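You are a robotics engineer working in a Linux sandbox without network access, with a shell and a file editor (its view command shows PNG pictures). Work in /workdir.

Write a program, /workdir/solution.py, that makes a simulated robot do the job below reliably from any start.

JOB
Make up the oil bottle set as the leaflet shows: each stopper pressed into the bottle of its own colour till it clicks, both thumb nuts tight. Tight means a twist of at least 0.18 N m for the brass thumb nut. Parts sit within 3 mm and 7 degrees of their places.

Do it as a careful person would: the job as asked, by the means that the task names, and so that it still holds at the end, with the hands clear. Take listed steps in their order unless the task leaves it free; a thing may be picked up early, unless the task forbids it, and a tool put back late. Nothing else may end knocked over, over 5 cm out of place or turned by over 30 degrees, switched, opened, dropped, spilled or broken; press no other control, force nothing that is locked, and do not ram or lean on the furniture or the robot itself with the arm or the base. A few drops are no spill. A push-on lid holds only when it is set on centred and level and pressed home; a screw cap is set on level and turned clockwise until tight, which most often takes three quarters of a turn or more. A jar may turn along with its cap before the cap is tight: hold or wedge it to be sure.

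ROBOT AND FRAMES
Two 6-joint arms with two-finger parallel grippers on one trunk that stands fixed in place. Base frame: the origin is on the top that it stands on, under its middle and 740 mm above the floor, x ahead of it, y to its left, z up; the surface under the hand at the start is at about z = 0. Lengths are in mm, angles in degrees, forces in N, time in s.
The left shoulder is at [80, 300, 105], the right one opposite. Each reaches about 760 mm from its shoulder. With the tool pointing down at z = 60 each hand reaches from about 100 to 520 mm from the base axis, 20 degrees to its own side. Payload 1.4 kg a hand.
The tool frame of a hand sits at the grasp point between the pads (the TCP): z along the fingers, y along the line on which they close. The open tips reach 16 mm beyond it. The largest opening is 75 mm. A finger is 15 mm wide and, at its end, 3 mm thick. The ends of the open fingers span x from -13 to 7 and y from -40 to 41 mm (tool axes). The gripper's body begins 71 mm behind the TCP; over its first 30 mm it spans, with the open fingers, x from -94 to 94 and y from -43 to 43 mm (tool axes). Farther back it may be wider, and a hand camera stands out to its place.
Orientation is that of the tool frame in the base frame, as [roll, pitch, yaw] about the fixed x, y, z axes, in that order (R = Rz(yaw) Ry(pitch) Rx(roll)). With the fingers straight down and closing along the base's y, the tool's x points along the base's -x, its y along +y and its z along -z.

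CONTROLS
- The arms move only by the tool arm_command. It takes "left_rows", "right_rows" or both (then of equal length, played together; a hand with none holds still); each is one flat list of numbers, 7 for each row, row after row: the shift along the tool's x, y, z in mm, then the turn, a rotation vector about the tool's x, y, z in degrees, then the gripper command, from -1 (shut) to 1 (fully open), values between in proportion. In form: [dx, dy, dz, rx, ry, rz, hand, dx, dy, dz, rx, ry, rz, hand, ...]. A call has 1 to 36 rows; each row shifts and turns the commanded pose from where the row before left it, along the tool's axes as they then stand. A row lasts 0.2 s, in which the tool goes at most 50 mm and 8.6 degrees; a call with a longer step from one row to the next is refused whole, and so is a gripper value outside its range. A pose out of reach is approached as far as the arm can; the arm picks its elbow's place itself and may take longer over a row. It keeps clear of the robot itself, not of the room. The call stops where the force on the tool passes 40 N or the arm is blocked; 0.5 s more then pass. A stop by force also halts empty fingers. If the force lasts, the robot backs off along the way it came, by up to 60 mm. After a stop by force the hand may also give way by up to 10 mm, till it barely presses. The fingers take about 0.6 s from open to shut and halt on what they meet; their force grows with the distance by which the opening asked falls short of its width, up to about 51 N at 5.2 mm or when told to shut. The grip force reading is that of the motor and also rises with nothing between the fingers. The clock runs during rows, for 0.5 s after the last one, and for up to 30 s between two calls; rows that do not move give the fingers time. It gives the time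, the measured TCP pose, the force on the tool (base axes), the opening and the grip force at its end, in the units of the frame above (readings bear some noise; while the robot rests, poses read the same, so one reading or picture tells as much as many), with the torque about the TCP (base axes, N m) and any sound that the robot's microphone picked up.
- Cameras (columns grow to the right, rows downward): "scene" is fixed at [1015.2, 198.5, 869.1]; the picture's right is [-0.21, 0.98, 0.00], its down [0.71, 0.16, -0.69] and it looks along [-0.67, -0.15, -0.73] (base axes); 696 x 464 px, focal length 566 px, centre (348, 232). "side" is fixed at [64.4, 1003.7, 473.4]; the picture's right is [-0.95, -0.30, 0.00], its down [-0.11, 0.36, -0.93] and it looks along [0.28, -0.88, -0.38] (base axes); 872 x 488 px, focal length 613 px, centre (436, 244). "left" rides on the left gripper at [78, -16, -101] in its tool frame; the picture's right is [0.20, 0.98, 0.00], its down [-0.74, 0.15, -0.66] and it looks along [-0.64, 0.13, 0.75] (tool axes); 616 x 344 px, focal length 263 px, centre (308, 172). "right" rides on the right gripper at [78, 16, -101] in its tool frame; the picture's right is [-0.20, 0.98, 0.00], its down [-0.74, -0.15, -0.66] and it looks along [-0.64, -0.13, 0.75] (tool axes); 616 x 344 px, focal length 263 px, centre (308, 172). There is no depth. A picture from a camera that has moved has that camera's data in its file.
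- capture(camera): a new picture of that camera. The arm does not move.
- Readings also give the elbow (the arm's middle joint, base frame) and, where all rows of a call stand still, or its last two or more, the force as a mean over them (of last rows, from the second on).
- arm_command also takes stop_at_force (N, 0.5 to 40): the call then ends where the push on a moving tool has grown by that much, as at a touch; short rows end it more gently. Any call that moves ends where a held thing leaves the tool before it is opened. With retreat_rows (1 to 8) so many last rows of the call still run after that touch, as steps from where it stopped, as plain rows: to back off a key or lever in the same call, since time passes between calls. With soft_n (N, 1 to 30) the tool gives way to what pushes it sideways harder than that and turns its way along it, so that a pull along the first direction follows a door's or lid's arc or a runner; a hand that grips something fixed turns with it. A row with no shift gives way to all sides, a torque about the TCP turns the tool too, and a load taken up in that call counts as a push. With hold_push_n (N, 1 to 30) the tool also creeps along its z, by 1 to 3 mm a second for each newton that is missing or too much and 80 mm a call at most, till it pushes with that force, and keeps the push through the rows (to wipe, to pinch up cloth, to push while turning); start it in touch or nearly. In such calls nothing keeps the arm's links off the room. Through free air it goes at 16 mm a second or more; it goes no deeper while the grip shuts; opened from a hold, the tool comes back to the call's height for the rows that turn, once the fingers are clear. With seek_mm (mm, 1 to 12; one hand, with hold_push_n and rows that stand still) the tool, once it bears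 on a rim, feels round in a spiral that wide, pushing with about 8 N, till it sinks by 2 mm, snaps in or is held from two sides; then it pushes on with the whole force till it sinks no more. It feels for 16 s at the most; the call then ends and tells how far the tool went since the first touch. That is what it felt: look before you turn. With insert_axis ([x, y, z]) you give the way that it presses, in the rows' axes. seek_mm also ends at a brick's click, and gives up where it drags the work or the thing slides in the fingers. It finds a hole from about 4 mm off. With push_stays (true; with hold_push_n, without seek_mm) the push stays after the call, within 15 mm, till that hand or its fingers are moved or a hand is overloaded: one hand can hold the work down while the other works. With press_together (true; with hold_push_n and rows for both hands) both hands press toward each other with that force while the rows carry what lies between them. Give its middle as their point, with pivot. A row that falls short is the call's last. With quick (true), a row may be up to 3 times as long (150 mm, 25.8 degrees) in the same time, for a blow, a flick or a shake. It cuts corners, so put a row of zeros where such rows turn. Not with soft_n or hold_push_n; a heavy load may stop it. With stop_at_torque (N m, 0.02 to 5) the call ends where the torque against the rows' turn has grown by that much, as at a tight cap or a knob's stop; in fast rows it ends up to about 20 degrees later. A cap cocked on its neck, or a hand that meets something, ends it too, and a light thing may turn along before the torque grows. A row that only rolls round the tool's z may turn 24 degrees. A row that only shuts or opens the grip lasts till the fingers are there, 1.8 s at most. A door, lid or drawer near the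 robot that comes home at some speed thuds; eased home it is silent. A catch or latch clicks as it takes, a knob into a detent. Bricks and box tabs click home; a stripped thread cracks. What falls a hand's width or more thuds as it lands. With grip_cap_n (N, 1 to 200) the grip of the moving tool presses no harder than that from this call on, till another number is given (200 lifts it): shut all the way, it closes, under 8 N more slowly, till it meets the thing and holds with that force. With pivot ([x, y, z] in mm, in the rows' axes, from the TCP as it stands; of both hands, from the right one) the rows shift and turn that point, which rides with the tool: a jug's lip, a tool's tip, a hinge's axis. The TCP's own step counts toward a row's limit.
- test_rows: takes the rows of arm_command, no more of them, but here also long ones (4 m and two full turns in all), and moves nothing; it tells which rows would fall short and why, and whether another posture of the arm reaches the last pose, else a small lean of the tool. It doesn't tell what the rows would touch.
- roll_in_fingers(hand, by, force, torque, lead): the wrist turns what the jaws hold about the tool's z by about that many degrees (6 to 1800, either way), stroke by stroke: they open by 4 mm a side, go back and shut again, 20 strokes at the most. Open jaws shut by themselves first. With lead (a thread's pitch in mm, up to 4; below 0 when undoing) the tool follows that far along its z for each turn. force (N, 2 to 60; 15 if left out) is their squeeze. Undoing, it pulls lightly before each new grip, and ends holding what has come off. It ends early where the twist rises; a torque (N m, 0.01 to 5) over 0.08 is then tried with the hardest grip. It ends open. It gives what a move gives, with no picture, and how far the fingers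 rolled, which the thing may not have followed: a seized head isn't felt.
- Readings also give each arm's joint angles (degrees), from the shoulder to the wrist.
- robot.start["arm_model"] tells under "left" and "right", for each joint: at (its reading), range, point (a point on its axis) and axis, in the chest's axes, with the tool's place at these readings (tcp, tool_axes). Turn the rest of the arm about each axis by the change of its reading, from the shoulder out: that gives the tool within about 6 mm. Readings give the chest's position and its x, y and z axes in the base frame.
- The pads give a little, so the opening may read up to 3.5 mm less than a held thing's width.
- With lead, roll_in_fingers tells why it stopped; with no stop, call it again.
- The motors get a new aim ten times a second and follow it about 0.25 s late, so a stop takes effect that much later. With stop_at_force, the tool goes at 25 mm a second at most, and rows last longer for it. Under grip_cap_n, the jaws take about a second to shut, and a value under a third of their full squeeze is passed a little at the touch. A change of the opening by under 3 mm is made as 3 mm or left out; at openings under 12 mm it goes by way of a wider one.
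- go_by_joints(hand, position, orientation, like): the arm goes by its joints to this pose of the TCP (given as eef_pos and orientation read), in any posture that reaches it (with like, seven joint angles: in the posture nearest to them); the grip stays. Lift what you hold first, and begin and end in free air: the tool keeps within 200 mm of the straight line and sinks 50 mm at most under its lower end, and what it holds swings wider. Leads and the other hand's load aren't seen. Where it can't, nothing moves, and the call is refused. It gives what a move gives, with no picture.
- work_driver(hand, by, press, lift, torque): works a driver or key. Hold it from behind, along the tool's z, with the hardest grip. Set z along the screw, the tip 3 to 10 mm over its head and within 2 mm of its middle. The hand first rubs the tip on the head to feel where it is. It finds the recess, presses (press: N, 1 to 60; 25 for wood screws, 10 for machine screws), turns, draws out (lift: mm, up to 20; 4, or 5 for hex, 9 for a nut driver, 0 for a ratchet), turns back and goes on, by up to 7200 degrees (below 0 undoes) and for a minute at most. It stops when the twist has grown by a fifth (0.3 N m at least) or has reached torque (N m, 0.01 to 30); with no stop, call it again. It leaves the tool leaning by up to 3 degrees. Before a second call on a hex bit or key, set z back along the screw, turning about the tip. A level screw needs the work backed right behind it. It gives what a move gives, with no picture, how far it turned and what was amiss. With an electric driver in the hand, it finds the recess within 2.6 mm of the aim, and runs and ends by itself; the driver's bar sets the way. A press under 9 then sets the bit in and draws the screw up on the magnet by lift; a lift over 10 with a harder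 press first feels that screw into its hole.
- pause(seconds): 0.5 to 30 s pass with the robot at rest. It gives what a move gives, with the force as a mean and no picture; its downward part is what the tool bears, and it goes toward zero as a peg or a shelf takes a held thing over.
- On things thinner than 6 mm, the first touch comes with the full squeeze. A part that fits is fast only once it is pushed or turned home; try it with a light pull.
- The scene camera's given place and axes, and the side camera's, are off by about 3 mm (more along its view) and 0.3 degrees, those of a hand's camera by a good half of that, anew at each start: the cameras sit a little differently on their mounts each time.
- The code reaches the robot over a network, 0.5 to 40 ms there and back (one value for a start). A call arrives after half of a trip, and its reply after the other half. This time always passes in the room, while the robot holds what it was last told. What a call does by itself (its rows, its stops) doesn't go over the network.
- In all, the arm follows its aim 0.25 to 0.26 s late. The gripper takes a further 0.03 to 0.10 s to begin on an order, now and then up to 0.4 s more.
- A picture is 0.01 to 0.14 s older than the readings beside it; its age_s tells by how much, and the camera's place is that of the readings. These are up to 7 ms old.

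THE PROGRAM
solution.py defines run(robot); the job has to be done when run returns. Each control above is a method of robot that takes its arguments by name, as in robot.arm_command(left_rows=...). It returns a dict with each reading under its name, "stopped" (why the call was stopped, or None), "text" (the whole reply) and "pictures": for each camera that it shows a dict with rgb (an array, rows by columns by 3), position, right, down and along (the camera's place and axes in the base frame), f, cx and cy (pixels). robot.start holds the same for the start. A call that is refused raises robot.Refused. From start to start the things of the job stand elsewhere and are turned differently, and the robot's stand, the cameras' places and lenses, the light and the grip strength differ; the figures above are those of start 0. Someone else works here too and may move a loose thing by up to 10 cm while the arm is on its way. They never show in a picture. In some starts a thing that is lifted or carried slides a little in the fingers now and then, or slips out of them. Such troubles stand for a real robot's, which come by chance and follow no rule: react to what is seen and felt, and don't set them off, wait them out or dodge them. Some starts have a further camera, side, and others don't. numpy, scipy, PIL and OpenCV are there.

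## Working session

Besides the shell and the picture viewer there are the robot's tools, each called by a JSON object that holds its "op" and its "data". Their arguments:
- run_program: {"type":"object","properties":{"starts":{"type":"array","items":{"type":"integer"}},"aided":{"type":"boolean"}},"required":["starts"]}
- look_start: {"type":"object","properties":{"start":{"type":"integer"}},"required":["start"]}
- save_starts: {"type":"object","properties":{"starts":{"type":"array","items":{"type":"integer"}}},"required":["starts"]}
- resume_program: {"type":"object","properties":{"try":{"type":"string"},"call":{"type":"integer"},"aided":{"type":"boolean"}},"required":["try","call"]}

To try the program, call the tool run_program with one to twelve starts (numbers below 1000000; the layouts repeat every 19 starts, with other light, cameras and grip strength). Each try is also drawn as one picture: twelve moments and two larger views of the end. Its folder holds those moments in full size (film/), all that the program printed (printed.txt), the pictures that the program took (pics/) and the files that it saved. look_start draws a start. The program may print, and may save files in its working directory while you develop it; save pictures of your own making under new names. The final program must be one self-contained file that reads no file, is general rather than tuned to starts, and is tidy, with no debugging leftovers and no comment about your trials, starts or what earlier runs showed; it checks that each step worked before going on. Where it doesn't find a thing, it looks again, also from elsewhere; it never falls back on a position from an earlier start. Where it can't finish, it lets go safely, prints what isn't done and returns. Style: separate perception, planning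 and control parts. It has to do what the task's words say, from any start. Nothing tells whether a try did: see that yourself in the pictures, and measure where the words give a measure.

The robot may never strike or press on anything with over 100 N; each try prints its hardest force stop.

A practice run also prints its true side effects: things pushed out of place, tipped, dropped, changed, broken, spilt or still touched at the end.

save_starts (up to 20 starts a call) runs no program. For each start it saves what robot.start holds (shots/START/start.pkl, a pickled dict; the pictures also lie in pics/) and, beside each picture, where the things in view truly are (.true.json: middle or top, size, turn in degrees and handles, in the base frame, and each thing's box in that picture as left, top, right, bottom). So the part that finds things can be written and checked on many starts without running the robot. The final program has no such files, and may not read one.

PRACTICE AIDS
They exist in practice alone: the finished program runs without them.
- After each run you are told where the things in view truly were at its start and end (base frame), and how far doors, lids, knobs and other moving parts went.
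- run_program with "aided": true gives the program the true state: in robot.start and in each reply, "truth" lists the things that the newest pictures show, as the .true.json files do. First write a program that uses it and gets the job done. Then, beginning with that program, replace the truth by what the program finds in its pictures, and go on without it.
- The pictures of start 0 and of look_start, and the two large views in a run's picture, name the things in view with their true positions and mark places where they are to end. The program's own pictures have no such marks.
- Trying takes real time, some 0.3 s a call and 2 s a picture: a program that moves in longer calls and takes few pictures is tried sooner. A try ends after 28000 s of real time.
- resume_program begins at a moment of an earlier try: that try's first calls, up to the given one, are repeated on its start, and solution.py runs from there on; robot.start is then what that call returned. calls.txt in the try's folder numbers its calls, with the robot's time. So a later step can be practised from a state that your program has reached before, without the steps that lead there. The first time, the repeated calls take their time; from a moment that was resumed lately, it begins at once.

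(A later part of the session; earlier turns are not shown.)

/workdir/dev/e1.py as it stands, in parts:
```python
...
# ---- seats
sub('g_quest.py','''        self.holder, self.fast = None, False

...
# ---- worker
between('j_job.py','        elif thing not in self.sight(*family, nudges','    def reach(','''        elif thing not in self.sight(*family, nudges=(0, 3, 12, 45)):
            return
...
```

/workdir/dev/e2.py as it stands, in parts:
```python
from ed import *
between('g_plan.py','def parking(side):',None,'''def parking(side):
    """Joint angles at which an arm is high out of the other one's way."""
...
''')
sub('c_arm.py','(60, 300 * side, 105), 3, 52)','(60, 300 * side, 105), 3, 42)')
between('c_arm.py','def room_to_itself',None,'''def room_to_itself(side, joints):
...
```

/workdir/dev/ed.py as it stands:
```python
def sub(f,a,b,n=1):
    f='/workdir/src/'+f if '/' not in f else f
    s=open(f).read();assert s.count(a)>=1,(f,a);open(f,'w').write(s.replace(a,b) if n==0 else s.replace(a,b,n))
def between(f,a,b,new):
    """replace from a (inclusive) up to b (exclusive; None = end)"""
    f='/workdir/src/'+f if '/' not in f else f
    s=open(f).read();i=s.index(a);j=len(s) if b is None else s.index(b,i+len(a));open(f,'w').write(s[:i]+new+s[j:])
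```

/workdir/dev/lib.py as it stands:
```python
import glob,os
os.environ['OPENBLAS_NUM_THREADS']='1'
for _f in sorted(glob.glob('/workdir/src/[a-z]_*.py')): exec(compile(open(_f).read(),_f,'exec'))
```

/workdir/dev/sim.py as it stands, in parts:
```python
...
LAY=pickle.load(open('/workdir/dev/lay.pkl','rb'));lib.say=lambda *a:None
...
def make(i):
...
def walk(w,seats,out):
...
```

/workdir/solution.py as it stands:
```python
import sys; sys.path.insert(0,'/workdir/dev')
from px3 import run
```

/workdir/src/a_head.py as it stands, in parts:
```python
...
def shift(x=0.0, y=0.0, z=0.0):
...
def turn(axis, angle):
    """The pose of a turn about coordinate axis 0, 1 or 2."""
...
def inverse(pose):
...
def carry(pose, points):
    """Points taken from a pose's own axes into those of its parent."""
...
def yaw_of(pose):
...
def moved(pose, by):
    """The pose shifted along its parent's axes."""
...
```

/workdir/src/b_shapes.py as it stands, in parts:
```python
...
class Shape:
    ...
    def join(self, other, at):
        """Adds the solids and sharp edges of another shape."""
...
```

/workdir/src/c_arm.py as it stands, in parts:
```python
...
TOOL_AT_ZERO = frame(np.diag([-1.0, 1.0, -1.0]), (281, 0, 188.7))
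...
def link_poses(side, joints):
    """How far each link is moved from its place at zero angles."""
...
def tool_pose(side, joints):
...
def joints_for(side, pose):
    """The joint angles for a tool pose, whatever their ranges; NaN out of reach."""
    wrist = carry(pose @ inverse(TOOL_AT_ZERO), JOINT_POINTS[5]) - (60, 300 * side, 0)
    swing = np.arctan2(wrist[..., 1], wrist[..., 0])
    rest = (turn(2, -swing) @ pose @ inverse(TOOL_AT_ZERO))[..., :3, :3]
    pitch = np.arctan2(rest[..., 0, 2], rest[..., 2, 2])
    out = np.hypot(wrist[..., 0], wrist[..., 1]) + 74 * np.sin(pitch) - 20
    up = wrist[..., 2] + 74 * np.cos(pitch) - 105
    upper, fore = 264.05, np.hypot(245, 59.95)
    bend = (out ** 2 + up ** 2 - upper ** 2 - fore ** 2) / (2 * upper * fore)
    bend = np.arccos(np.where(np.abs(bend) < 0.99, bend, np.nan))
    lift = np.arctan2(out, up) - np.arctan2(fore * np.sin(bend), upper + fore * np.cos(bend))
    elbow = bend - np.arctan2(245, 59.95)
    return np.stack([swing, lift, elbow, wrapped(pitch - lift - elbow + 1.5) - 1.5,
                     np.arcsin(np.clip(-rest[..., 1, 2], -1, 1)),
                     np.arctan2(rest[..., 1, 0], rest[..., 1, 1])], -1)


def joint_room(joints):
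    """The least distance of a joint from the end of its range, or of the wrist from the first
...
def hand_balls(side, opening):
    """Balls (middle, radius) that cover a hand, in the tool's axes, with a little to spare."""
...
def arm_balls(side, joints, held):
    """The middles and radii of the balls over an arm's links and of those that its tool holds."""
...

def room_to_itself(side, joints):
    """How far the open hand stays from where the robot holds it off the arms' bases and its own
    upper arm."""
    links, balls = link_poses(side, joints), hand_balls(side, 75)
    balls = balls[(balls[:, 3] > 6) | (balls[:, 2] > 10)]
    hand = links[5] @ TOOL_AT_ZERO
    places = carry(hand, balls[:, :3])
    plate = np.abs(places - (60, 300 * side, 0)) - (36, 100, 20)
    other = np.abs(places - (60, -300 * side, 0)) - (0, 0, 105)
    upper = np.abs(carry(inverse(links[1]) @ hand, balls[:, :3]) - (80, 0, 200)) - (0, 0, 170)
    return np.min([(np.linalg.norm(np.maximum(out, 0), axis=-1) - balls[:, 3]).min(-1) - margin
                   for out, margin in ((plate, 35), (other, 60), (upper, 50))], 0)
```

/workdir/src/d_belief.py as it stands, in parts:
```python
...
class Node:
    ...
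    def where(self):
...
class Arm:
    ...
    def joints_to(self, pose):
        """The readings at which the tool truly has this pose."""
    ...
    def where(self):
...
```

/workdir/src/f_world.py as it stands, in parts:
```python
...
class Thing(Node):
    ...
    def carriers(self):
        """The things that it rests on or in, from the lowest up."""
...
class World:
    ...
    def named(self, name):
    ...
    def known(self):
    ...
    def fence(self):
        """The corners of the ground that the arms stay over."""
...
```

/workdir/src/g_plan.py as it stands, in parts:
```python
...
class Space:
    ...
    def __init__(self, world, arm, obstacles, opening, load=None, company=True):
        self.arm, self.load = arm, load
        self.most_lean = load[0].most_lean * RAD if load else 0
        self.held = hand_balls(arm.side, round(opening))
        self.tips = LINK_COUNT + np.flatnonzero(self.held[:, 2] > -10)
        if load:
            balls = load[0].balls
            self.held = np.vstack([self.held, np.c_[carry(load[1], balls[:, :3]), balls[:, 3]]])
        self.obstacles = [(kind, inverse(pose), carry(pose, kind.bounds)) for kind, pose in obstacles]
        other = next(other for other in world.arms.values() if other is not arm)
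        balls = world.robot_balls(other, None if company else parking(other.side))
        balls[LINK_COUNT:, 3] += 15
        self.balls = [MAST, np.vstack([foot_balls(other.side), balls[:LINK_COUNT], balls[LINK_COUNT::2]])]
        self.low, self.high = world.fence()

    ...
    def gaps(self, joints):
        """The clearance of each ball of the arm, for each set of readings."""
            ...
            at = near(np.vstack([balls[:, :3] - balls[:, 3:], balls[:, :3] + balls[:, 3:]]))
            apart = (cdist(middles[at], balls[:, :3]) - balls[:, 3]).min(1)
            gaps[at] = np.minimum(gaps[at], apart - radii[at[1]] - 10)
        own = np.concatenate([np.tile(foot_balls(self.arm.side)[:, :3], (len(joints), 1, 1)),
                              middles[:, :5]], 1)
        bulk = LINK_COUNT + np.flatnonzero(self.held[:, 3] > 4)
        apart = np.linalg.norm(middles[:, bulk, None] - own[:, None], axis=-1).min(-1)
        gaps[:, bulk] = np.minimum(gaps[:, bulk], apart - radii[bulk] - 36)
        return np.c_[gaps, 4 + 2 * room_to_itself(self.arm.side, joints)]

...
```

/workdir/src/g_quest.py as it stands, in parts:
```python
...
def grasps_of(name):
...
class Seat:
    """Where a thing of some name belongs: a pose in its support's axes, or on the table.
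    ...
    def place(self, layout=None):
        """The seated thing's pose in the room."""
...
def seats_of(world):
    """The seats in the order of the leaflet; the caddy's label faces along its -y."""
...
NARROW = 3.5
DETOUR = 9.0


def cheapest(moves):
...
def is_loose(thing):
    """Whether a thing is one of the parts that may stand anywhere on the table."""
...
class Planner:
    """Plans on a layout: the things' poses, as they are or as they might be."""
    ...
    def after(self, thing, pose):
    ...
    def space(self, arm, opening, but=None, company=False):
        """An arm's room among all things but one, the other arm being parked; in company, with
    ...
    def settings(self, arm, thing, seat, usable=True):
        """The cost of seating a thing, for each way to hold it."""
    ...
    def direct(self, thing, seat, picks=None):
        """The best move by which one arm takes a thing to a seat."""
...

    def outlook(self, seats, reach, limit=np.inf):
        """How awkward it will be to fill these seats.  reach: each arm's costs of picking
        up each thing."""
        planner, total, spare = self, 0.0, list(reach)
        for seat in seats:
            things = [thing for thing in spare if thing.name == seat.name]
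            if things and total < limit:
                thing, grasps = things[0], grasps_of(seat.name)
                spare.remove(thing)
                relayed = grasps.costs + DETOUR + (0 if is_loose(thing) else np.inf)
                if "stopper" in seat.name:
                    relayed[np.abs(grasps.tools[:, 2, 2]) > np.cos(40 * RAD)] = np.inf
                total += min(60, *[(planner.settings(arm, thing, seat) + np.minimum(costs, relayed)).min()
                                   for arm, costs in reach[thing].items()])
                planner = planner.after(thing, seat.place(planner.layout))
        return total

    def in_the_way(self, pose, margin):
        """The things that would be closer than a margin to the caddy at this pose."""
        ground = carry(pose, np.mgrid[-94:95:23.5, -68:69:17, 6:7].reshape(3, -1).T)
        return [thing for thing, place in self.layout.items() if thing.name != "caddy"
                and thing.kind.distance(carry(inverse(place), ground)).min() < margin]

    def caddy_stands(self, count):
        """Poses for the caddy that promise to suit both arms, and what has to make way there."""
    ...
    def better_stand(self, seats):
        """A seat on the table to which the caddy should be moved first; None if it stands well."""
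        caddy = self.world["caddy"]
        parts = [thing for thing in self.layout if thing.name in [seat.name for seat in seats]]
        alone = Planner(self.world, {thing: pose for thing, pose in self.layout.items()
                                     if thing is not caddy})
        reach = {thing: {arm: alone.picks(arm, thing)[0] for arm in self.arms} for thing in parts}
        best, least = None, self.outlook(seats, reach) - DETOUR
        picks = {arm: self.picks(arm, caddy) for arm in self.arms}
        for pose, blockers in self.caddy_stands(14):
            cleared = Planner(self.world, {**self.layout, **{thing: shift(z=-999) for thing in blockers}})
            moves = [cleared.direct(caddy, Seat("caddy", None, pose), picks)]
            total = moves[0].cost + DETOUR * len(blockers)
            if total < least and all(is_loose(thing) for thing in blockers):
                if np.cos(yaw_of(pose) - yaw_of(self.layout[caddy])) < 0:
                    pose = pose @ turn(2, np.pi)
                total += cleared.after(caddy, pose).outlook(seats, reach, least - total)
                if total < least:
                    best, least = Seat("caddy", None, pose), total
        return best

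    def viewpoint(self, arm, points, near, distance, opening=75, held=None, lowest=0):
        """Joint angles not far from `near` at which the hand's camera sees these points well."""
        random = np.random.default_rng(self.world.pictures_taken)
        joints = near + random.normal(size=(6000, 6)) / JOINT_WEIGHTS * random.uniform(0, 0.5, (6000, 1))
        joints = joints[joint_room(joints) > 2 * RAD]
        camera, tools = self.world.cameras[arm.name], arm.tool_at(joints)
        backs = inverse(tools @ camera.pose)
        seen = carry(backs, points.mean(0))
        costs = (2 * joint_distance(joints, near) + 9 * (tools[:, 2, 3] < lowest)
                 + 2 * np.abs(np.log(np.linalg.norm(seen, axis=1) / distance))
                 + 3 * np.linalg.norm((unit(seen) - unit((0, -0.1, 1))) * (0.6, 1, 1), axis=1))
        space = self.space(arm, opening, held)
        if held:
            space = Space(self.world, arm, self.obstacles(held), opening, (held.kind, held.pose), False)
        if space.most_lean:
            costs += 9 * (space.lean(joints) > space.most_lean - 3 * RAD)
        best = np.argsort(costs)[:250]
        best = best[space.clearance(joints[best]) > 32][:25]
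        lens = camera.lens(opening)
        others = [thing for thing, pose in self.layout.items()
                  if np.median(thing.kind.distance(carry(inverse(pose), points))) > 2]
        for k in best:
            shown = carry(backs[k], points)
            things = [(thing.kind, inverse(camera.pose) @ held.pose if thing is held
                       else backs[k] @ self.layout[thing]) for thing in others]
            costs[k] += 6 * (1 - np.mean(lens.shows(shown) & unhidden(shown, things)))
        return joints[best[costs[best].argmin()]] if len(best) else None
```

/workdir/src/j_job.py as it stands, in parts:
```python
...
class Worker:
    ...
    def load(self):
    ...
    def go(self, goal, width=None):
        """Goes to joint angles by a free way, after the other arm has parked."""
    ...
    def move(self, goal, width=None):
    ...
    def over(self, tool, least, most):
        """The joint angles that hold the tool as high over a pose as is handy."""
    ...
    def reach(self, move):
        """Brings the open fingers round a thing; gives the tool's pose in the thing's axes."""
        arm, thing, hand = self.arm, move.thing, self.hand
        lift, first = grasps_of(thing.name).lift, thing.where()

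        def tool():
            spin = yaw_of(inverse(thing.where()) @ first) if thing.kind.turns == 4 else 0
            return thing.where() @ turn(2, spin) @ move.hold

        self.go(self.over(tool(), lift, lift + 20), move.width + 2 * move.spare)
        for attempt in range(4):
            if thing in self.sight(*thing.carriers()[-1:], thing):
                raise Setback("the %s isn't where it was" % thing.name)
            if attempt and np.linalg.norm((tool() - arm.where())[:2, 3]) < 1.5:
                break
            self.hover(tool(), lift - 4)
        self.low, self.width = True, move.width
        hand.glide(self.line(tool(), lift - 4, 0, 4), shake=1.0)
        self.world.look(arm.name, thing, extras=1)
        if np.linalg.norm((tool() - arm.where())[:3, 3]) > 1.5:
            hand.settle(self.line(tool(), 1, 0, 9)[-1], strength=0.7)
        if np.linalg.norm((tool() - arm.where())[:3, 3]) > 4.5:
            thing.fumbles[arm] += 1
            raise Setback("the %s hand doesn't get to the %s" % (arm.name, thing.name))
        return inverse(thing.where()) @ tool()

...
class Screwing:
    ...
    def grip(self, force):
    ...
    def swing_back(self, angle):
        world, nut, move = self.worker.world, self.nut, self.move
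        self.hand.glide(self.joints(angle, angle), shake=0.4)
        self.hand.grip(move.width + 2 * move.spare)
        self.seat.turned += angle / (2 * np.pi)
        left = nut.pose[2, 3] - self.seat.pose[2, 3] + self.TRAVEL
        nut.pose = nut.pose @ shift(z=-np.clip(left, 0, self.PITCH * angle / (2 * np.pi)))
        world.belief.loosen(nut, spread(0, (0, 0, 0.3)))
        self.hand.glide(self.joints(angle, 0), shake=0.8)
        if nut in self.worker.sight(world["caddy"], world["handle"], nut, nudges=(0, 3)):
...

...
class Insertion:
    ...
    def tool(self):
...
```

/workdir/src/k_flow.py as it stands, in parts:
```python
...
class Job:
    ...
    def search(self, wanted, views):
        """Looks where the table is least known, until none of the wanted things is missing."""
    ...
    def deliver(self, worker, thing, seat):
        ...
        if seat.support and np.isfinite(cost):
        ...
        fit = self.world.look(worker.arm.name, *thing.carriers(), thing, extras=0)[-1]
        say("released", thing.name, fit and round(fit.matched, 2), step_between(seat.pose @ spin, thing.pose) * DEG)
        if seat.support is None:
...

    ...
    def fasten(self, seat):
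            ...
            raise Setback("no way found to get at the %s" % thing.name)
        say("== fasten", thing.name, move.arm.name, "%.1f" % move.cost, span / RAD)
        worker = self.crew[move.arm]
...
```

```bash
cd /workdir/dev; ls ../runs/*/probe.pkl; cat > pr7.py <<'E'
from dv import *
import re,glob
np.set_printoptions(linewidth=200,suppress=True)
def first(t):
    m=re.search(r'row (\d+): ([^;)]*)',t or '');return (int(m[1])-1,m[2]) if m else (99,'')
def feats(Q,op):
    L=link_poses(1,Q);b=hand_balls(1,op);H=L[5]@TOOL_AT_ZERO;P=carry(H,b[:,:3]);R=b[:,3]
    box=lambda p,c,h:np.linalg.norm(np.maximum(np.abs(p-c)-h,0),axis=-1)-R
    U=carry(inverse(L[1])@H,b[:,:3]);S1=carry(inverse(L[0])@H,b[:,:3])
    D=[box(P,(60,300,0),(36,100,20)),box(P,(60,300,0),(0,0,60)),box(S1,(80,0,105),(0,0,0)),box(U,(80,0,237),(0,0,132))]
    i=np.arange(len(b));G=[i<4,(i>=4)&(i<19),(i>=19)&(i<39),i>=39]
    return np.stack([d[:,g].min(1) for d in D for g in G],1)
names=[a+'-'+b for a in('plate','col','sho','upper') for b in('motor','cam','rack','fing')]
out,again=pickle.load(open('/workdir/runs/032_start11/probe.pkl','rb'))
old=pickle.load(open(sorted(glob.glob('/workdir/runs/02*/probe.pkl'))[-1],'rb'))
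F=[];OK=[]
for data,op in (([(Q,r[0]) for Q,r in out],40),([(Q,a) for (Q,r),a in zip(out,again)],75),(old,75)):
    for Q,t in data:
        if t is None: continue
        k,why=first(t)
        if k<99 and 'body' not in why: continue
        if k<99 and np.hypot(*tool_pose(1,Q[k])[:2,3])<190: continue
        f=feats(Q[:k+1],op)
        if k<99: F.append(np.r_[f[-1],op,np.abs(f[-1]-f[-2]).max() if k else 99]);f=f[:-1]
        if len(f): OK.append(f.min(0))
F=np.array(F);OK=np.array(OK);print(len(F),len(OK))
lo=np.percentile(OK,[0,1,5],axis=0)
for j,n in enumerate(names): print(n,lo[:,j].round())
E=F[:,:16]-lo[0];c=E.argmin(1)
for j,n in enumerate(names):
    if (c==j).any(): print(n,(c==j).sum(),np.percentile(F[c==j,j],[0,25,50,75,90,100]).round())
pickle.dump((F,OK,names),open('/tmp/ff.pkl','wb'))
E
python pr7.py
```

```text
../runs/027_start11/probe.pkl
../runs/031_start11/probe.pkl
../runs/032_start11/probe.pkl
216 1285
plate-motor [21. 51. 71.]
plate-cam [-14.  16.  34.]
plate-rack [-0. 33. 48.]
plate-fing [-8.  1. 12.]
col-motor [ 58.  95. 111.]
col-cam [43. 52. 62.]
col-rack [41. 68. 77.]
col-fing [34. 57. 65.]
sho-motor [43. 58. 78.]
sho-cam [26. 30. 37.]
sho-rack [39. 44. 53.]
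sho-fing [40. 45. 52.]
upper-motor [43. 58. 78.]
upper-cam [23. 26. 30.]
upper-rack [39. 44. 53.]
upper-fing [40. 45. 52.]
plate-motor 3 [11. 19. 26. 38. 45. 50.]
plate-cam 3 [-24. -23. -22. -16. -11.  -9.]
plate-fing 21 [-10.  -3.   8.  13.  20.  53.]
col-motor 2 [41. 43. 45. 48. 49. 50.]
col-cam 14 [30. 37. 45. 54. 59. 62.]
col-fing 3 [28. 29. 31. 36. 39. 41.]
sho-motor 11 [33. 37. 42. 52. 72. 76.]
sho-cam 30 [24. 32. 35. 37. 38. 44.]
sho-rack 3 [47. 47. 47. 50. 52. 53.]
sho-fing 13 [34. 43. 45. 55. 68. 69.]
upper-motor 3 [ 30.  43.  56. 176. 248. 296.]
upper-cam 45 [17. 26. 31. 35. 39. 48.]
upper-rack 11 [41. 45. 54. 57. 60. 62.]
upper-fing 54 [ 33.  40.  44.  51.  68. 122.]
```

```bash
cd /workdir/dev; cat > pr8.py <<'E'
from dv import *
import re,glob
from scipy.optimize import minimize
np.set_printoptions(linewidth=200,suppress=True)
def first(t):
    m=re.search(r'row (\d+): ([^;)]*)',t or '');return (int(m[1])-1,m[2]) if m else (99,'')
out,again=pickle.load(open('/workdir/runs/032_start11/probe.pkl','rb'))
old=pickle.load(open('/workdir/runs/027_start11/probe.pkl','rb'))
X=[];Y=[]
for data,op in (([(Q,r[0]) for Q,r in out],40),([(Q,a) for (Q,r),a in zip(out,again)],75),(old,75)):
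    for Q,t in data:
        if t is None: continue
        k,why=first(t)
        if k<99 and ('body' not in why or np.hypot(*tool_pose(1,Q[k])[:2,3])<220): continue
        for j,y in ([(k,0),(k-1,1)] if k<99 else [(len(Q)-1,1)]):
            if j<0: continue
            L=link_poses(1,Q[j]);b=hand_balls(1,op);H=L[5]@TOOL_AT_ZERO
            X.append((carry(H,b[:,:3]),carry(inverse(L[1])@H,b[:,:3])));Y.append(y)
X=np.array(X);Y=np.array(Y);R=b[:,3];i=np.arange(len(b));grp=(i>=4)*1+(i>=18)+(i>=19)+(i>=39)
print(len(Y),(Y==0).sum())
def room(p):
    m=np.r_[p[:4],0][grp]+R
    box=lambda P,c,h:(np.linalg.norm(np.maximum(np.abs(P-c)-h,0),axis=-1)-m).min(1)
    return np.stack([box(X[:,0],(60,300,0),p[4:7])-p[7],box(X[:,0],(60,300,0),(0,0,p[8]))-p[9],box(X[:,1],(80,0,p[10]+200),(0,0,200))-p[11],box(X[:,1],(80,0,105),(0,p[12],0))-p[13]])
def loss(p): r=room(p).min(0);return (np.logaddexp(0,np.where(Y,-r,r)/2)*np.where(Y,1,2)).sum()
best=None
for s in range(4):
    p=np.array([0,-10,-10,0,36,100,10,10,60,45,105,45,10,40.])+np.random.default_rng(s).normal(size=14)*6*(s>0)
    r=minimize(loss,p,method='Powell',options=dict(maxfev=2500));rr=room(r.x);m=rr.min(0)
    print(r.x.round(),round(r.fun),'fail>0',(m[Y==0]>0).sum(),np.sort(m[Y==0])[-8:].round(),'ok<0',(m[Y==1]<0).sum(),np.sort(m[Y==1])[:5].round(),np.bincount(rr[:,Y==0].argmin(0)),flush=True)
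E
timeout 550 python pr8.py
```

```text
1447 189
[  -2.    0.  -13. -860.   41.  109.   65.   -9.   60.   40.   96.   43.   20.   30.] 679 fail>0 83 [ 7.  8.  8.  8.  9. 10. 12. 36.] ok<0 137 [-9. -9. -8. -7. -7.] [ 54   4 107  24]
[ -2.   7. -15.  -6.  28.  97.  53.   4.  62.  42. 101.  45.  11.  38.] 703 fail>0 71 [ 8.  8.  8.  9.  9. 10. 13. 40.] ok<0 139 [-17. -14. -11. -10.  -8.] [ 54   3 102  30]
[ -1. -13. -14. -50.  46. 114.  67. -11.  61.  46.  99.  45.   4.  35.] 680 fail>0 79 [ 6.  7.  7.  8. 12. 12. 12. 32.] ok<0 145 [-11.  -8.  -8.  -7.  -6.] [ 52   7 130]
[ -3. -25. -14. -47.  44. 111.  66. -10. 125.  45.  98.  44.  16.  34.] 679 fail>0 76 [ 7.  8.  8.  9.  9.  9. 12. 35.] ok<0 151 [-11.  -8.  -8.  -8.  -8.] [54  9 99 27]
```

```bash
cd /workdir/dev; cat > e3.py <<'E'
from ed import *
between('c_arm.py','def room_to_itself',None,'''def room_to_itself(side, joints, opening):
    """How far a hand stays from where the robot holds it off the arms' bases and its upper arm."""
    links, balls = link_poses(side, joints), hand_balls(side, opening)
    balls = balls[(balls[:, 3] > 6) | (balls[:, 2] > 10)]
    hand, radii = links[5] @ TOOL_AT_ZERO, balls[:, 3] - 12 * (balls[:, 0] > 80)
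    bases = np.abs(np.abs(carry(hand, balls[:, :3]) - (60, 0, 0)) - (0, 300, 0)) - (36, 104, 60)
    upper = np.abs(carry(inverse(links[1]) @ hand, balls[:, :3]) - (80, 0, 235)) - (0, 0, 135)
    return np.minimum(*[(np.linalg.norm(np.maximum(out, 0), axis=-1) - radii).min(-1) - margin
                        for out, margin in ((bases, 5), (upper, 49))])
''')
sub('g_plan.py','room_to_itself(self.arm.side, joints)]','room_to_itself(self.arm.side, joints, self.opening)]')
sub('g_plan.py','''        self.arm, self.load = arm, load
''','''        self.arm, self.load, self.opening = arm, load, round(opening)
''')
sub('g_plan.py','hand_balls(arm.side, round(opening))','hand_balls(arm.side, self.opening)')
sub('j_job.py','''        self.go(self.over(tool(), lift, lift + 20), move.width + 2 * move.spare)
''','''        hand.grip(move.width + 2 * move.spare)
        self.go(self.over(tool(), lift, lift + 20))
''')
E
python e3.py; python t6.py; python t7.py
```

```text
9 nut [ 83. 173.   0.] [0. 0. 1.] [1. 9.] []
9 nut [141. 380.   0.] [0. 0. 1.] [ 1. inf] [('rack', 81)]
10 collar [ 145. -285.    0.] [0. 0. 1.] [inf  2.] []
10 collar [ 110. -410.    0.] [0. 0. 1.] [inf  2.] []
10 nut [-36. 295.   0.] [0. 0. 1.] [ 2. inf] []
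12 black stopper [139. 327.  14.] [ 0.3 -1.  -0. ] [10. inf] []
14 collar [ 145. -222.    0.] [0. 0. 1.] [3. 2.] []
14 black stopper [152. 267.  14.] [ 0.9 -0.4 -0.1] [12. inf] [('rack', 102)]
16 black stopper [148. 354.  13.] [ 0.2 -1.  -0. ] [ 6. inf] []
[[ -0.5  -0.3   0.8 253.6]
 [ -0.2   0.9   0.3 370.5]
 [ -0.9   0.   -0.5 412.3]] 7.455127549135945
18
```

```bash
cd /workdir/dev; (python sim.py "range(0,19,2)" > /tmp/s0.txt 2>&1 &  python sim.py "range(1,19,2)" > /tmp/s1.txt 2>&1; wait); sort -n /tmp/s0.txt /tmp/s1.txt
```

```text
 0 27+5s (290,-80|170) Cl1 L11 L2 R3 R1 R2 R4 R5 R5 R6 L6 L>L7 L10 L12 L10 L2 R4 L4
 1 30+11s (210,-20|90) Cr1 L8 L2 R2 R1 R1 R1 R5 R5 R7 R11 L6 R>R6 L9 L17 L1 L4 L3
 2 29+3s (210,-0|-50) Cl1 L10 L2 R2 R4 R2 R2 L5 L6 R6 R10 L8 L7 L10 L9 L1 L3 L4
 3 27+7s L9 L2 R1 L2 R1 L2 R5 L5 R5 R5 R7 L8 L>L6 L>R6 L1 L3 L4
 4 26+5s (290,40|90) Cl1 L8 L2 R2 L2 R5 R2 R5 R5 R8 R13 L10 L7 R10 L>R6 L1 R4 L4
 5 24+5s L8 L2 R2 L2 R3 R2 R7 L7 R5 R11 L10 L>R6 L7 L8 L1 L4 R4
 6 25+6s (230,80|-80) ~bot9 Cl1 L8 L2 R2 L2 R2 L2 R6 L5 L5 L5 L9 L7 L>L6 L13 L1 L4 L4
 7 13+7s R9 R2 R2 R5 R1 R2 R5 R8 R5 R8 R15 L7 - R6 R1 R4 R3
 8 26+5s (270,0|-80) Cl1 L8 L2 R2 R4 R2 R2 R6 R8 R5 - L11 L9 L10 L>R6 L1 L4 L4
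 9 30+12s (290,0|80) Cl1 L8 L2 R2 L2 R3 R2 R5 R5 L6 L11 L>L6 L27 L17 L>L6 L1 L5 L5
10 27+6s L10 L2 R1 R5 R1 R2 R5 R7 R5 - L8 L8 L>R6 R9 L1 R3 L>L4
11 29+7s L8 L2 R2 R2 R4 R2 R5 R5 R8 R9 L7 L>L6 L11 L11 L1 L4 R4
12 30+8s (210,20|140) ~bot9 ~col12 ~col12 Cr1 L9 L2 R2 R4 R4 R2 L5 R6 L5 R6 L15 R9 L7 L9 L1 L4 L4
13 24+3s R11 R2 R2 R4 R3 R1 R6 R6 R5 R6 R7 L7 L9 R8 L2 R4 L>R4
14 26+7s R11 R2 R2 R4 R1 R1 R6 R7 R5 R5 L18 L8 R9 L>L6 L1 L4 R4
15 23+10s R10 R2 R2 R2 R2 R2 R5 R6 R5 R6 L7 R14 L10 L>L7 L>R10 L5 [inf/2]
16 31+14s (210,-20|-90) ~sto12 Cr1 L8 L2 L7 R5 R2 R2 R5 R7 R5 R5 L15 L17 R13 L6 L1 L3 L4
17 25+12s R10 R2 R7 R2 R2 R2 R6 R5 R6 R24 L7 L15 R9 R>R6 R1 R7 L>R3
18 32+3s (290,-40|-20) Cr1 L9 L2 L2 L1 R3 R4 L5 R6 R6 R6 R12 L9 L7 L9 L1 L4 L4
```

```bash
cd /workdir/dev; cat > t8.py <<'E'
from sim import *
w=make(15);seats=seats_of(w);out=[];walk(w,seats[:16],out)
t=[t for t in w.named('nut') if t.parent is None][0];P=Planner(w);print(t.where()[:3,3],w.fence(),[(u.name,u.where()[:2,3].round(),round(yaw_of(u.where())/RAD)) for u in w.known() if u.parent is None])
G=grasps_of(t.name)
for a in P.arms:
    sp=P.space(a,G.widths[0]+7,t);T=(t.where()@G.turns[None]@G.tools[:,None]).reshape(-1,4,4);T=T[(T[:,2,2]<-.15)&(abs(T[:,2,1])<.6)]
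    q=a.joints_to(moved(T,np.array([0,24])[:,None,None]*UP));ok=joint_room(q).min(0)>.6*RAD
    if not ok.any(): print('  ',a.name,'no ik');continue
    g=np.minimum(sp.gaps(q[0][ok]),sp.gaps(q[1][ok]));b=g.min(1).argmax();o=np.argsort(g[b])[:3]
    M,R=arm_balls(a.side,q[0][ok][b],sp.held)
    print('  ',a.name,ok.sum(),(q[0][ok][b]/RAD).round(),[(int(k),round(g[b,k]),M[k].round().tolist() if k<len(M) else 'self') for k in o])
print([ (n,T[:3,3].round()) for n,T in LAY[15] if n=='nut'])
E
python t8.py
```

```text
[618. -87.   0.] ((-220, np.float64(-530.0)), array([688., 750.])) [('caddy', array([ 266., -168.]), -143), ('rack', array([246.,  74.]), -70), ('rest', array([492.,  83.]), 90), ('block', array([412., 103.]), 90), ('leaflet', array([660.,  44.]), -89), ('nut', array([618., -87.]), -98)]
   left 1 [-34.  67. -55. -64.  -3.  -2.] [(36, -6, [502.0, -18.0, 36.0]), (61, 10, [633.0, -77.0, 24.0]), (57, 10, [612.0, -104.0, 24.0])]
   right 25 [ 18.  43. -11. -83.  15.  13.] [(3, -12, [177.0, -263.0, 214.0]), (36, -6, [503.0, -155.0, 33.0]), (4, -2, [202.0, -255.0, 241.0])]
[('nut', array([618., -87.,   0.])), ('nut', array([495., 215.,   0.]))]
```

View /workdir/shots/15/pics/000_scene.png

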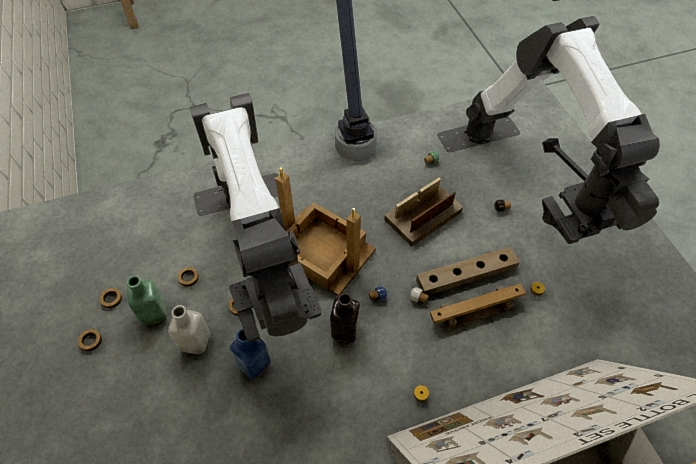

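```bash
cd /workdir/dev; cat > e4.py <<'E'
from ed import *
between('g_quest.py','    def outlook(self','    def in_the_way','''    def outlook(self, seats, cleared=(), limit=np.inf):
        """How awkward it will be to fill these seats, once some things have been cleared away."""
        planner, total = self, 0.0
        spare = [thing for thing in self.layout if self.world["caddy"] not in thing.carriers()]
        for thing in cleared:
            planner = planner.after(thing, OUT_OF_THE_WAY)
        for seat in seats:
            thing = next((thing for thing in spare if thing.name == seat.name), None)
            if thing and total < limit:
                spare.remove(thing)
                grasps = grasps_of(seat.name)
                picks = [grasps.costs if thing in cleared else planner.picks(arm, thing)[0]
                         for arm in self.arms]
                relayed = grasps.costs + np.min(picks) + DETOUR * (1 if is_loose(thing) else 4)
                if "stopper" in seat.name:
                    relayed[np.abs(grasps.tools[:, 2, 2]) > np.cos(40 * RAD)] = np.inf
                total += min(90, *[(planner.settings(arm, thing, seat) + np.minimum(costs, relayed)).min()
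                                   for arm, costs in zip(self.arms, picks)])
                planner = planner.after(thing, seat.place(planner.layout))
        return total

''')
between('g_quest.py','        parts = [thing for thing in self.layout','    def viewpoint(','''        best, least = None, self.outlook(seats) - DETOUR
        picks = {arm: self.picks(arm, caddy) for arm in self.arms}
        for pose, blockers in self.caddy_stands(14):
            cleared = Planner(self.world, {**self.layout, **dict.fromkeys(blockers, OUT_OF_THE_WAY)})
            total = cleared.direct(caddy, Seat("caddy", None, pose), picks).cost + DETOUR * len(blockers)
            if total < least and all(is_loose(thing) for thing in blockers):
                if np.cos(yaw_of(pose) - yaw_of(self.layout[caddy])) < 0:
                    pose = pose @ turn(2, np.pi)
                total += self.after(caddy, pose).outlook(seats, blockers, least - total)
                if total < least:
                    best, least = Seat("caddy", None, pose), total
        return best

''')
sub('g_quest.py','DETOUR = 9.0\n','DETOUR = 9.0\nOUT_OF_THE_WAY = shift(z=-999)\n')
E
python e4.py; (python sim.py "range(0,19,2)" > /tmp/s0.txt 2>&1 &  python sim.py "range(1,19,2)" > /tmp/s1.txt 2>&1; wait); sort -n /tmp/s0.txt /tmp/s1.txt
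```

```text
 0 40+5s (290,-80|170) Cl1 L11 L2 R3 R1 R2 R4 R5 R5 R6 L6 L>L7 L10 L12 L10 L2 R4 L4
 1 44+11s (210,-20|90) Cr1 L8 L2 R2 R1 R1 R1 R5 R5 R7 R11 L6 R>R6 L9 L17 L1 L4 L3
 2 45+3s (250,0|90) Cl1 L8 L2 R2 R2 R2 R2 L5 R5 R8 L11 L8 L7 L8 L9 L1 L4 R4
 3 39+3s (210,-40|-50) Cr1 L10 L2 R2 L2 R2 L2 L5 R6 R5 R8 R7 L7 L9 L11 L1 L3 L4
 4 42+5s (290,40|90) Cl1 L8 L2 R2 L2 R5 R2 R5 R5 R8 R13 L10 L7 R10 L>R6 L1 R4 L4
 5 39+6s L8 L2 R2 L2 R3 R2 R7 L7 R5 R11 L10 L>R6 L7 L8 L1 L4 R4
 6 41+6s (230,80|-80) ~bot9 Cl1 L8 L2 R2 L2 R2 L2 R6 L5 L5 L5 L9 L7 L>L6 L13 L1 L4 L4
 7 19+7s R9 R2 R2 R5 R1 R2 R5 R8 R5 R8 R15 L7 - R6 R1 R4 R3
 8 37+5s (270,0|-80) Cl1 L8 L2 R2 R4 R2 R2 R6 R8 R5 - L11 L9 L10 L>R6 L1 L4 L4
 9 45+12s (290,0|80) Cl1 L8 L2 R2 L2 R3 R2 R5 R5 L6 L11 L>L6 L27 L17 L>L6 L1 L5 L5
10 43+7s (210,-80|-110) Cr1 L9 L2 R1 R2 R1 R2 R5 R6 R6 - L9 L8 R17 R9 L1 R3 L>R4
11 44+7s L8 L2 R2 R2 R4 R2 R5 R5 R8 R9 L7 L>L6 L11 L11 L1 L4 R4
12 47+8s (210,20|140) ~bot9 ~col12 ~col12 Cr1 L9 L2 R2 R4 R4 R2 L5 R6 L5 R6 L15 R9 L7 L9 L1 L4 L4
13 35+3s R11 R2 R2 R4 R3 R1 R6 R6 R5 R6 R7 L7 L9 R8 L2 R4 L>R4
14 39+8s R11 R2 R2 R4 R1 R1 R6 R7 R5 R5 L18 L8 R9 L>L6 L1 L4 R4
15 36+6s (250,-140|-170) Cr1 R8 L2 R2 R2 R2 R2 R5 R5 R5 R6 L7 R14 R8 L>L7 R2 R4 L5
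16 44+13s (210,-40|-10) ~sto11 Cr1 L8 L2 R4 R2 R2 R4 R6 R6 R6 R6 L15 L16 R13 L6 L2 L4 R4
17 38+6s (270,-80|20) ~bot9 ~sto13 Cr1 R9 R2 R3 R1 R2 R1 R7 R5 R5 R5 L7 R11 R9 L6 R1 L4 L4
18 39+3s (290,-40|-20) Cr1 L9 L2 L2 L1 R3 R4 L5 R6 R6 R6 R12 L9 L7 L9 L1 L4 L4
```

```bash
cd /workdir; printf "import sys; sys.path.insert(0,'/workdir/dev')\nfrom pj import run\n" > solution.py
```

```text
(no output)
```

{"op": "run_program", "data": {"starts": [22,24], "aided": true}}

```text
start 22: the program ran to its end; ended at 2044 s after 1043 calls; force stops 0; side effects: none; picture: runs/033_start22/film.png
truly, at the start (base frame, mm): oak caddy middle [216.0, -40.0, 105.0], turned -86.0 degrees; pale divider middle [286.0, 256.0, 34.0], turned -80.0 degrees; dark divider middle [334.0, 265.0, 34.0], turned -80.0 degrees; oak handle middle [498.0, 301.0, 29.0], turned -86.0 degrees; green oil bottle middle [332.0, 36.0, 64.0], turned 91.0 degrees; cork drip collar middle [581.0, -230.0, 6.0], turned -161.0 degrees; black oil bottle middle [414.0, -205.0, 64.0], turned 58.0 degrees; cork drip collar middle [361.0, 125.0, 6.0], turned 14.0 degrees; white oil bottle middle [480.0, 126.0, 64.0], turned 159.0 degrees; cork drip collar middle [340.0, -315.0, 6.0], turned 164.0 degrees; blue oil bottle middle [439.0, -344.0, 64.0], turned -67.0 degrees; cork drip collar middle [336.0, -431.0, 6.0], turned -165.0 degrees; brass thumb nut middle [403.0, -7.0, 8.0], turned 43.0 degrees; brass thumb nut middle [173.0, 350.0, 8.0], turned 164.0 degrees; green stopper middle [593.0, 32.0, 12.0], turned 14.0 degrees; black stopper middle [105.0, 161.0, 14.0], turned -19.0 degrees
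truly, at the end (base frame, mm): oak caddy middle [215.0, -40.0, 105.0], turned -87.0 degrees; pale divider middle [215.0, -40.0, 38.0], turned -87.0 degrees; dark divider middle [215.0, -40.0, 38.0], turned 3.0 degrees; oak handle middle [216.0, -40.0, 191.0], turned -87.0 degrees; green oil bottle middle [244.0, -10.0, 74.0], turned 91.0 degrees; cork drip collar middle [185.0, -13.0, 106.0], turned -98.0 degrees; black oil bottle middle [249.0, -67.0, 74.0], turned 93.0 degrees; cork drip collar middle [244.0, -9.0, 107.0], turned -119.0 degrees; white oil bottle middle [184.0, -12.0, 74.0], turned 93.0 degrees; cork drip collar middle [186.0, -73.0, 107.0], turned 86.0 degrees; blue oil bottle middle [186.0, -73.0, 74.0], turned 2.0 degrees; cork drip collar middle [247.0, -67.0, 106.0], turned -117.0 degrees; brass thumb nut middle [211.0, 42.0, 205.0], turned 123.0 degrees; brass thumb nut middle [220.0, -122.0, 205.0], turned -102.0 degrees; green stopper middle [244.0, -10.0, 140.0], turned 54.0 degrees; black stopper middle [249.0, -67.0, 140.0], turned 135.0 degrees
Setback: no way found to take the next part to its place
The set is made up.

start 24: the program ran to its end; ended at 1033 s after 541 calls; force stops 0; side effects: none; picture: runs/033_start24/film.png
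truly, at the start (base frame, mm): oak caddy middle [308.0, 50.0, 105.0], turned -91.0 degrees; pale divider middle [300.0, 248.0, 34.0], turned -92.0 degrees; dark divider middle [348.0, 246.0, 34.0], turned -92.0 degrees; oak handle middle [495.0, 280.0, 29.0], turned -90.0 degrees; green oil bottle middle [159.0, 89.0, 64.0], turned 11.0 degrees; cork drip collar middle [560.0, 55.0, 6.0], turned -155.0 degrees; black oil bottle middle [122.0, -127.0, 64.0], turned -27.0 degrees; cork drip collar middle [450.0, -315.0, 6.0], turned -20.0 degrees; white oil bottle middle [448.0, -110.0, 64.0], turned 109.0 degrees; cork drip collar middle [362.0, -137.0, 6.0], turned -76.0 degrees; blue oil bottle middle [438.0, -239.0, 64.0], turned -170.0 degrees; cork drip collar middle [310.0, -277.0, 6.0], turned 139.0 degrees; brass thumb nut middle [523.0, 424.0, 8.0], turned 71.0 degrees; brass thumb nut middle [193.0, 195.0, 8.0], turned -66.0 degrees; green stopper middle [160.0, 364.0, 13.0], turned 76.0 degrees; black stopper middle [346.0, 362.0, 14.0], turned -39.0 degrees
truly, at the end (base frame, mm): oak caddy middle [308.0, 50.0, 105.0], turned -91.0 degrees; pale divider middle [308.0, 50.0, 38.0], turned -90.0 degrees; dark divider middle [308.0, 50.0, 38.0], turned 179.0 degrees; oak handle middle [495.0, 280.0, 29.0], turned -90.0 degrees; green oil bottle middle [337.0, 80.0, 74.0], turned -1.0 degrees; cork drip collar middle [281.0, 80.0, 106.0], turned -170.0 degrees; black oil bottle middle [337.0, 21.0, 74.0], turned -3.0 degrees; cork drip collar middle [279.0, 18.0, 106.0], turned 39.0 degrees; white oil bottle middle [279.0, 80.0, 74.0], turned 90.0 degrees; cork drip collar middle [336.0, 21.0, 107.0], turned -77.0 degrees; blue oil bottle middle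 [279.0, 19.0, 74.0], turned -92.0 degrees; cork drip collar middle [335.0, 81.0, 106.0], turned -132.0 degrees; brass thumb nut middle [523.0, 424.0, 8.0], turned 71.0 degrees; brass thumb nut middle [193.0, 195.0, 8.0], turned -66.0 degrees; green stopper middle [160.0, 364.0, 13.0], turned 76.0 degrees; black stopper middle [346.0, 362.0, 13.0], turned -42.0 degrees
Setback: the left hand doesn't get to the black stopper
Setback: the left hand doesn't get to the black stopper
Setback: the left hand doesn't get to the black stopper
Setback: the left hand doesn't get to the black stopper
Setback: the left hand doesn't get to the black stopper
Setback: the left hand doesn't get to the black stopper
Setback: the left hand doesn't get to the black stopper
Not done: the black stopper isn't in place.
Not done: the green stopper isn't in place.
Not done: the blue stopper isn't in place.
Not done: the white stopper isn't in place.
Not done: the handle isn't in place.
Not done: the nut isn't in place.
Not done: the nut isn't in place.
```

```bash
cd /workdir; cat > dev/sm.py <<'E'
"""short summary of runs: sm.py RUN"""
import sys,glob,re
for d in sorted(glob.glob('/workdir/runs/'+sys.argv[1]+'*')):
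    out=[];last=''
    for l in open(d+'/say.txt'):
        t=l.split(None,3);m=t[3].strip() if len(t)>3 else ''
        if m.startswith('== fasten'): out.append('F'+m.split()[-3][0].upper()+m.split()[-1].split('.')[0])
        elif m.startswith('=='):
            x=re.match(r'== (.*) (left|right) ([\d.]+) to (\w+)',m);out.append('| '+''.join(w[:3] for w in x[1].split())+x[2][0].upper()+('>' if x[4]=='None' else ''))
        elif m.startswith('felt'): out.append('f')
        elif m.startswith('pressed') and 'snap' in m: out.append('s'+m.split()[1])
        elif m.startswith('released'):
            v=[float(x) for x in re.search(r'\[(.*)\]',m)[1].split()]
            q=m.split('[')[0].split()[-1]
            if q in('False','None') or max(map(abs,v))>2.5: out.append('rel(%s,%s)'%(q,t[2]))
        elif m.startswith('SETBACK'): out.append('{%s%s %s}'%(t[1],t[2],m[8:]))
        elif m.startswith(('heard: t','heard: c','search','stand')) or 'out of reach' in m: out.append('<%s %s>'%(t[1],'cut:'+re.sub(r'.*?row \d+: ','',m)[:40] if 'out of reach' in m else m[:70]))
        if last.startswith('twist') and not m.startswith('twist'): out.append('T'+last.split()[3])
        last=m
    print(d.split('/')[-1],t[0]+'s',' '.join(out))
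E
python dev/sm.py 033; grep -A60 "== fasten" runs/033_start22/say.txt | grep -v "miss" | cut -c1-110 | awk 'NR%3==0 || /twist/' | head -50
```

```text
033_start22 2002s | paldivL rel(None,p20) | dardivL | blabotR | grebotL | blubotR | whibotL | colR | colL | colR | colR | blastoL f f s27 | grestoL s15 | blustoL> rel(0.94,p188) | blustoL s19 | whistoL> rel(False,p210) <#506 search ['white stopper']> | whistoL s15 | hanL {#582p242 no way found to take the next part to its place} | nutL FL125 T0.21 | nutL T0.24 FR110 T0.28
033_start24 791s | paldivL rel(None,p24) | dardivL | blabotR | grebotL | blubotR | whibotR | colR | colR f | colR | colL | blastoL {#371p160 the left hand doesn't get to the black stopper} | blastoL {#395p170 the left hand doesn't get to the black stopper} | blastoL {#419p180 the left hand doesn't get to the black stopper} | blastoL {#445p191 the left hand doesn't get to the black stopper} | blastoL {#471p202 the left hand doesn't get to the black stopper} | blastoL {#495p212 the left hand doesn't get to the black stopper} | blastoL {#519p222 the left hand doesn't get to the black stopper}
1072 #644 p266   stroke 0.7 [-82.0 0.2 202.2] [0.3 1.0 185.0]
1119 #662 p269   stroke 1.7 [-82.0 0.2 201.1] [0.3 1.1 184.9]
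1165 #680 p272   stroke 2.8 [-82.0 0.2 200.0] [0.2 1.4 184.8]
1209 #698 p275   stroke 3.8 [-82.0 0.2 199.0] [0.1 1.6 184.7]
1255 #716 p278   stroke 4.9 [-82.0 0.3 197.9] [0.1 1.8 184.6]
1303 #734 p281   stroke 5.9 [-82.0 0.3 196.8] [0.0 2.1 184.5]
1361 #752 p284   stroke 6.9 [-82.1 0.5 196.5] [-0.0 2.3 184.4]
1365 #754 p284    twist 0 T 0.08 [1.1 2.1 -0.7] 24.8
1367 #755 p284    twist 0 T 0.19 [0.9 1.2 0.2] 24.8
1369 #756 p284    twist 0 T 0.16 [0.0 1.4 0.7] 24.8
1371 #757 p284    twist 0 T 0.13 [0.7 0.4 -0.3] 24.8
1373 #758 p284    twist 0 T 0.18 [1.3 1.6 0.3] 24.8
1375 #759 p284    twist 1 T 0.17 [1.2 0.5 0.0] 24.8
1377 #760 p284    twist 1 T 0.14 [0.7 0.3 -0.1] 24.8
1379 #761 p284    twist 1 T 0.20 [0.5 -0.1 2.7] 24.8
1381 #762 p284    twist 1 T 0.15 [0.2 1.9 1.2] 24.8
1383 #763 p284    twist 1 T 0.12 [1.0 0.8 0.3] 24.8
1385 #764 p284    twist 1 T 0.15 [1.0 0.8 0.2] 24.8
1387 #765 p284    twist 1 T 0.18 [0.3 0.9 0.2] 24.8
1389 #766 p284    twist 1 T 0.13 [1.3 0.4 -0.4] 24.8
1391 #767 p284    twist 1 T 0.14 [0.6 1.0 0.3] 24.8
1393 #768 p284    twist 1 T 0.17 [0.5 -0.2 0.5] 24.8
1395 #769 p284    twist 1 T 0.12 [0.4 1.3 1.3] 24.8
1397 #770 p284    twist 1 T 0.18 [0.0 1.1 -0.1] 24.8
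1399 #771 p284    twist 1 T 0.12 [0.9 1.3 0.9] 24.8
1401 #772 p284    twist 1 T 0.21 [0.1 1.0 1.2] 24.8
1403 #773 p284    twist 1 T 0.19 [1.4 0.7 0.9] 24.8
1405 #774 p284    twist 1 T 0.17 [1.5 -1.0 1.7] 24.8
1407 #775 p284    twist 1 T 0.16 [1.3 -0.3 1.4] 24.8
1409 #776 p284    twist 1 T 0.14 [0.9 -0.5 1.5] 24.8
1411 #777 p284    twist 1 T 0.15 [0.7 2.5 0.3] 24.8
1413 #778 p284    twist 2 T 0.12 [0.2 0.4 1.1] 24.8
1414 #779 p284    twist 2 T 0.17 [1.0 0.9 -0.3] 24.8
1416 #780 p284    twist 2 T 0.14 [1.4 -0.5 0.5] 24.8
1418 #781 p284    twist 2 T 0.14 [-0.5 -0.4 0.2] 24.8
1420 #782 p284    twist 2 T 0.12 [1.5 2.1 0.2] 24.8
1422 #783 p284    twist 2 T 0.16 [0.6 1.0 0.7] 24.8
1425 #784 p284    twist 3 T 0.24 [0.6 -0.4 1.1] 24.8
1427 #785 p284    twist 3 T 0.19 [0.2 0.6 1.4] 24.8
1429 #786 p284    twist 3 T 0.16 [0.2 0.0 0.2] 24.8
1431 #787 p284    twist 3 T 0.19 [-0.1 0.6 2.0] 24.8
1433 #788 p284    twist 3 T 0.16 [0.2 -0.3 0.9] 24.8
1435 #789 p284    twist 3 T 0.15 [0.2 -0.5 1.7] 24.8
1437 #790 p284    twist 3 T 0.13 [-0.2 0.3 1.0] 24.8
1439 #791 p284    twist 4 T 0.20 [0.5 1.0 0.6] 24.8
1442 #792 p284    twist 4 T 0.18 [1.6 0.5 1.8] 24.8
1444 #793 p284    twist 4 T 0.15 [1.0 -1.1 1.4] 24.8
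1576 #864 p298 == fasten nut right 9.9 110.0
1639 #895 p306   stroke 0.9 [81.8 -0.1 202.2] [-0.1 1.5 184.8]
1685 #914 p309   stroke 1.8 [81.8 -0.2 201.4] [-0.3 1.4 184.8]
```

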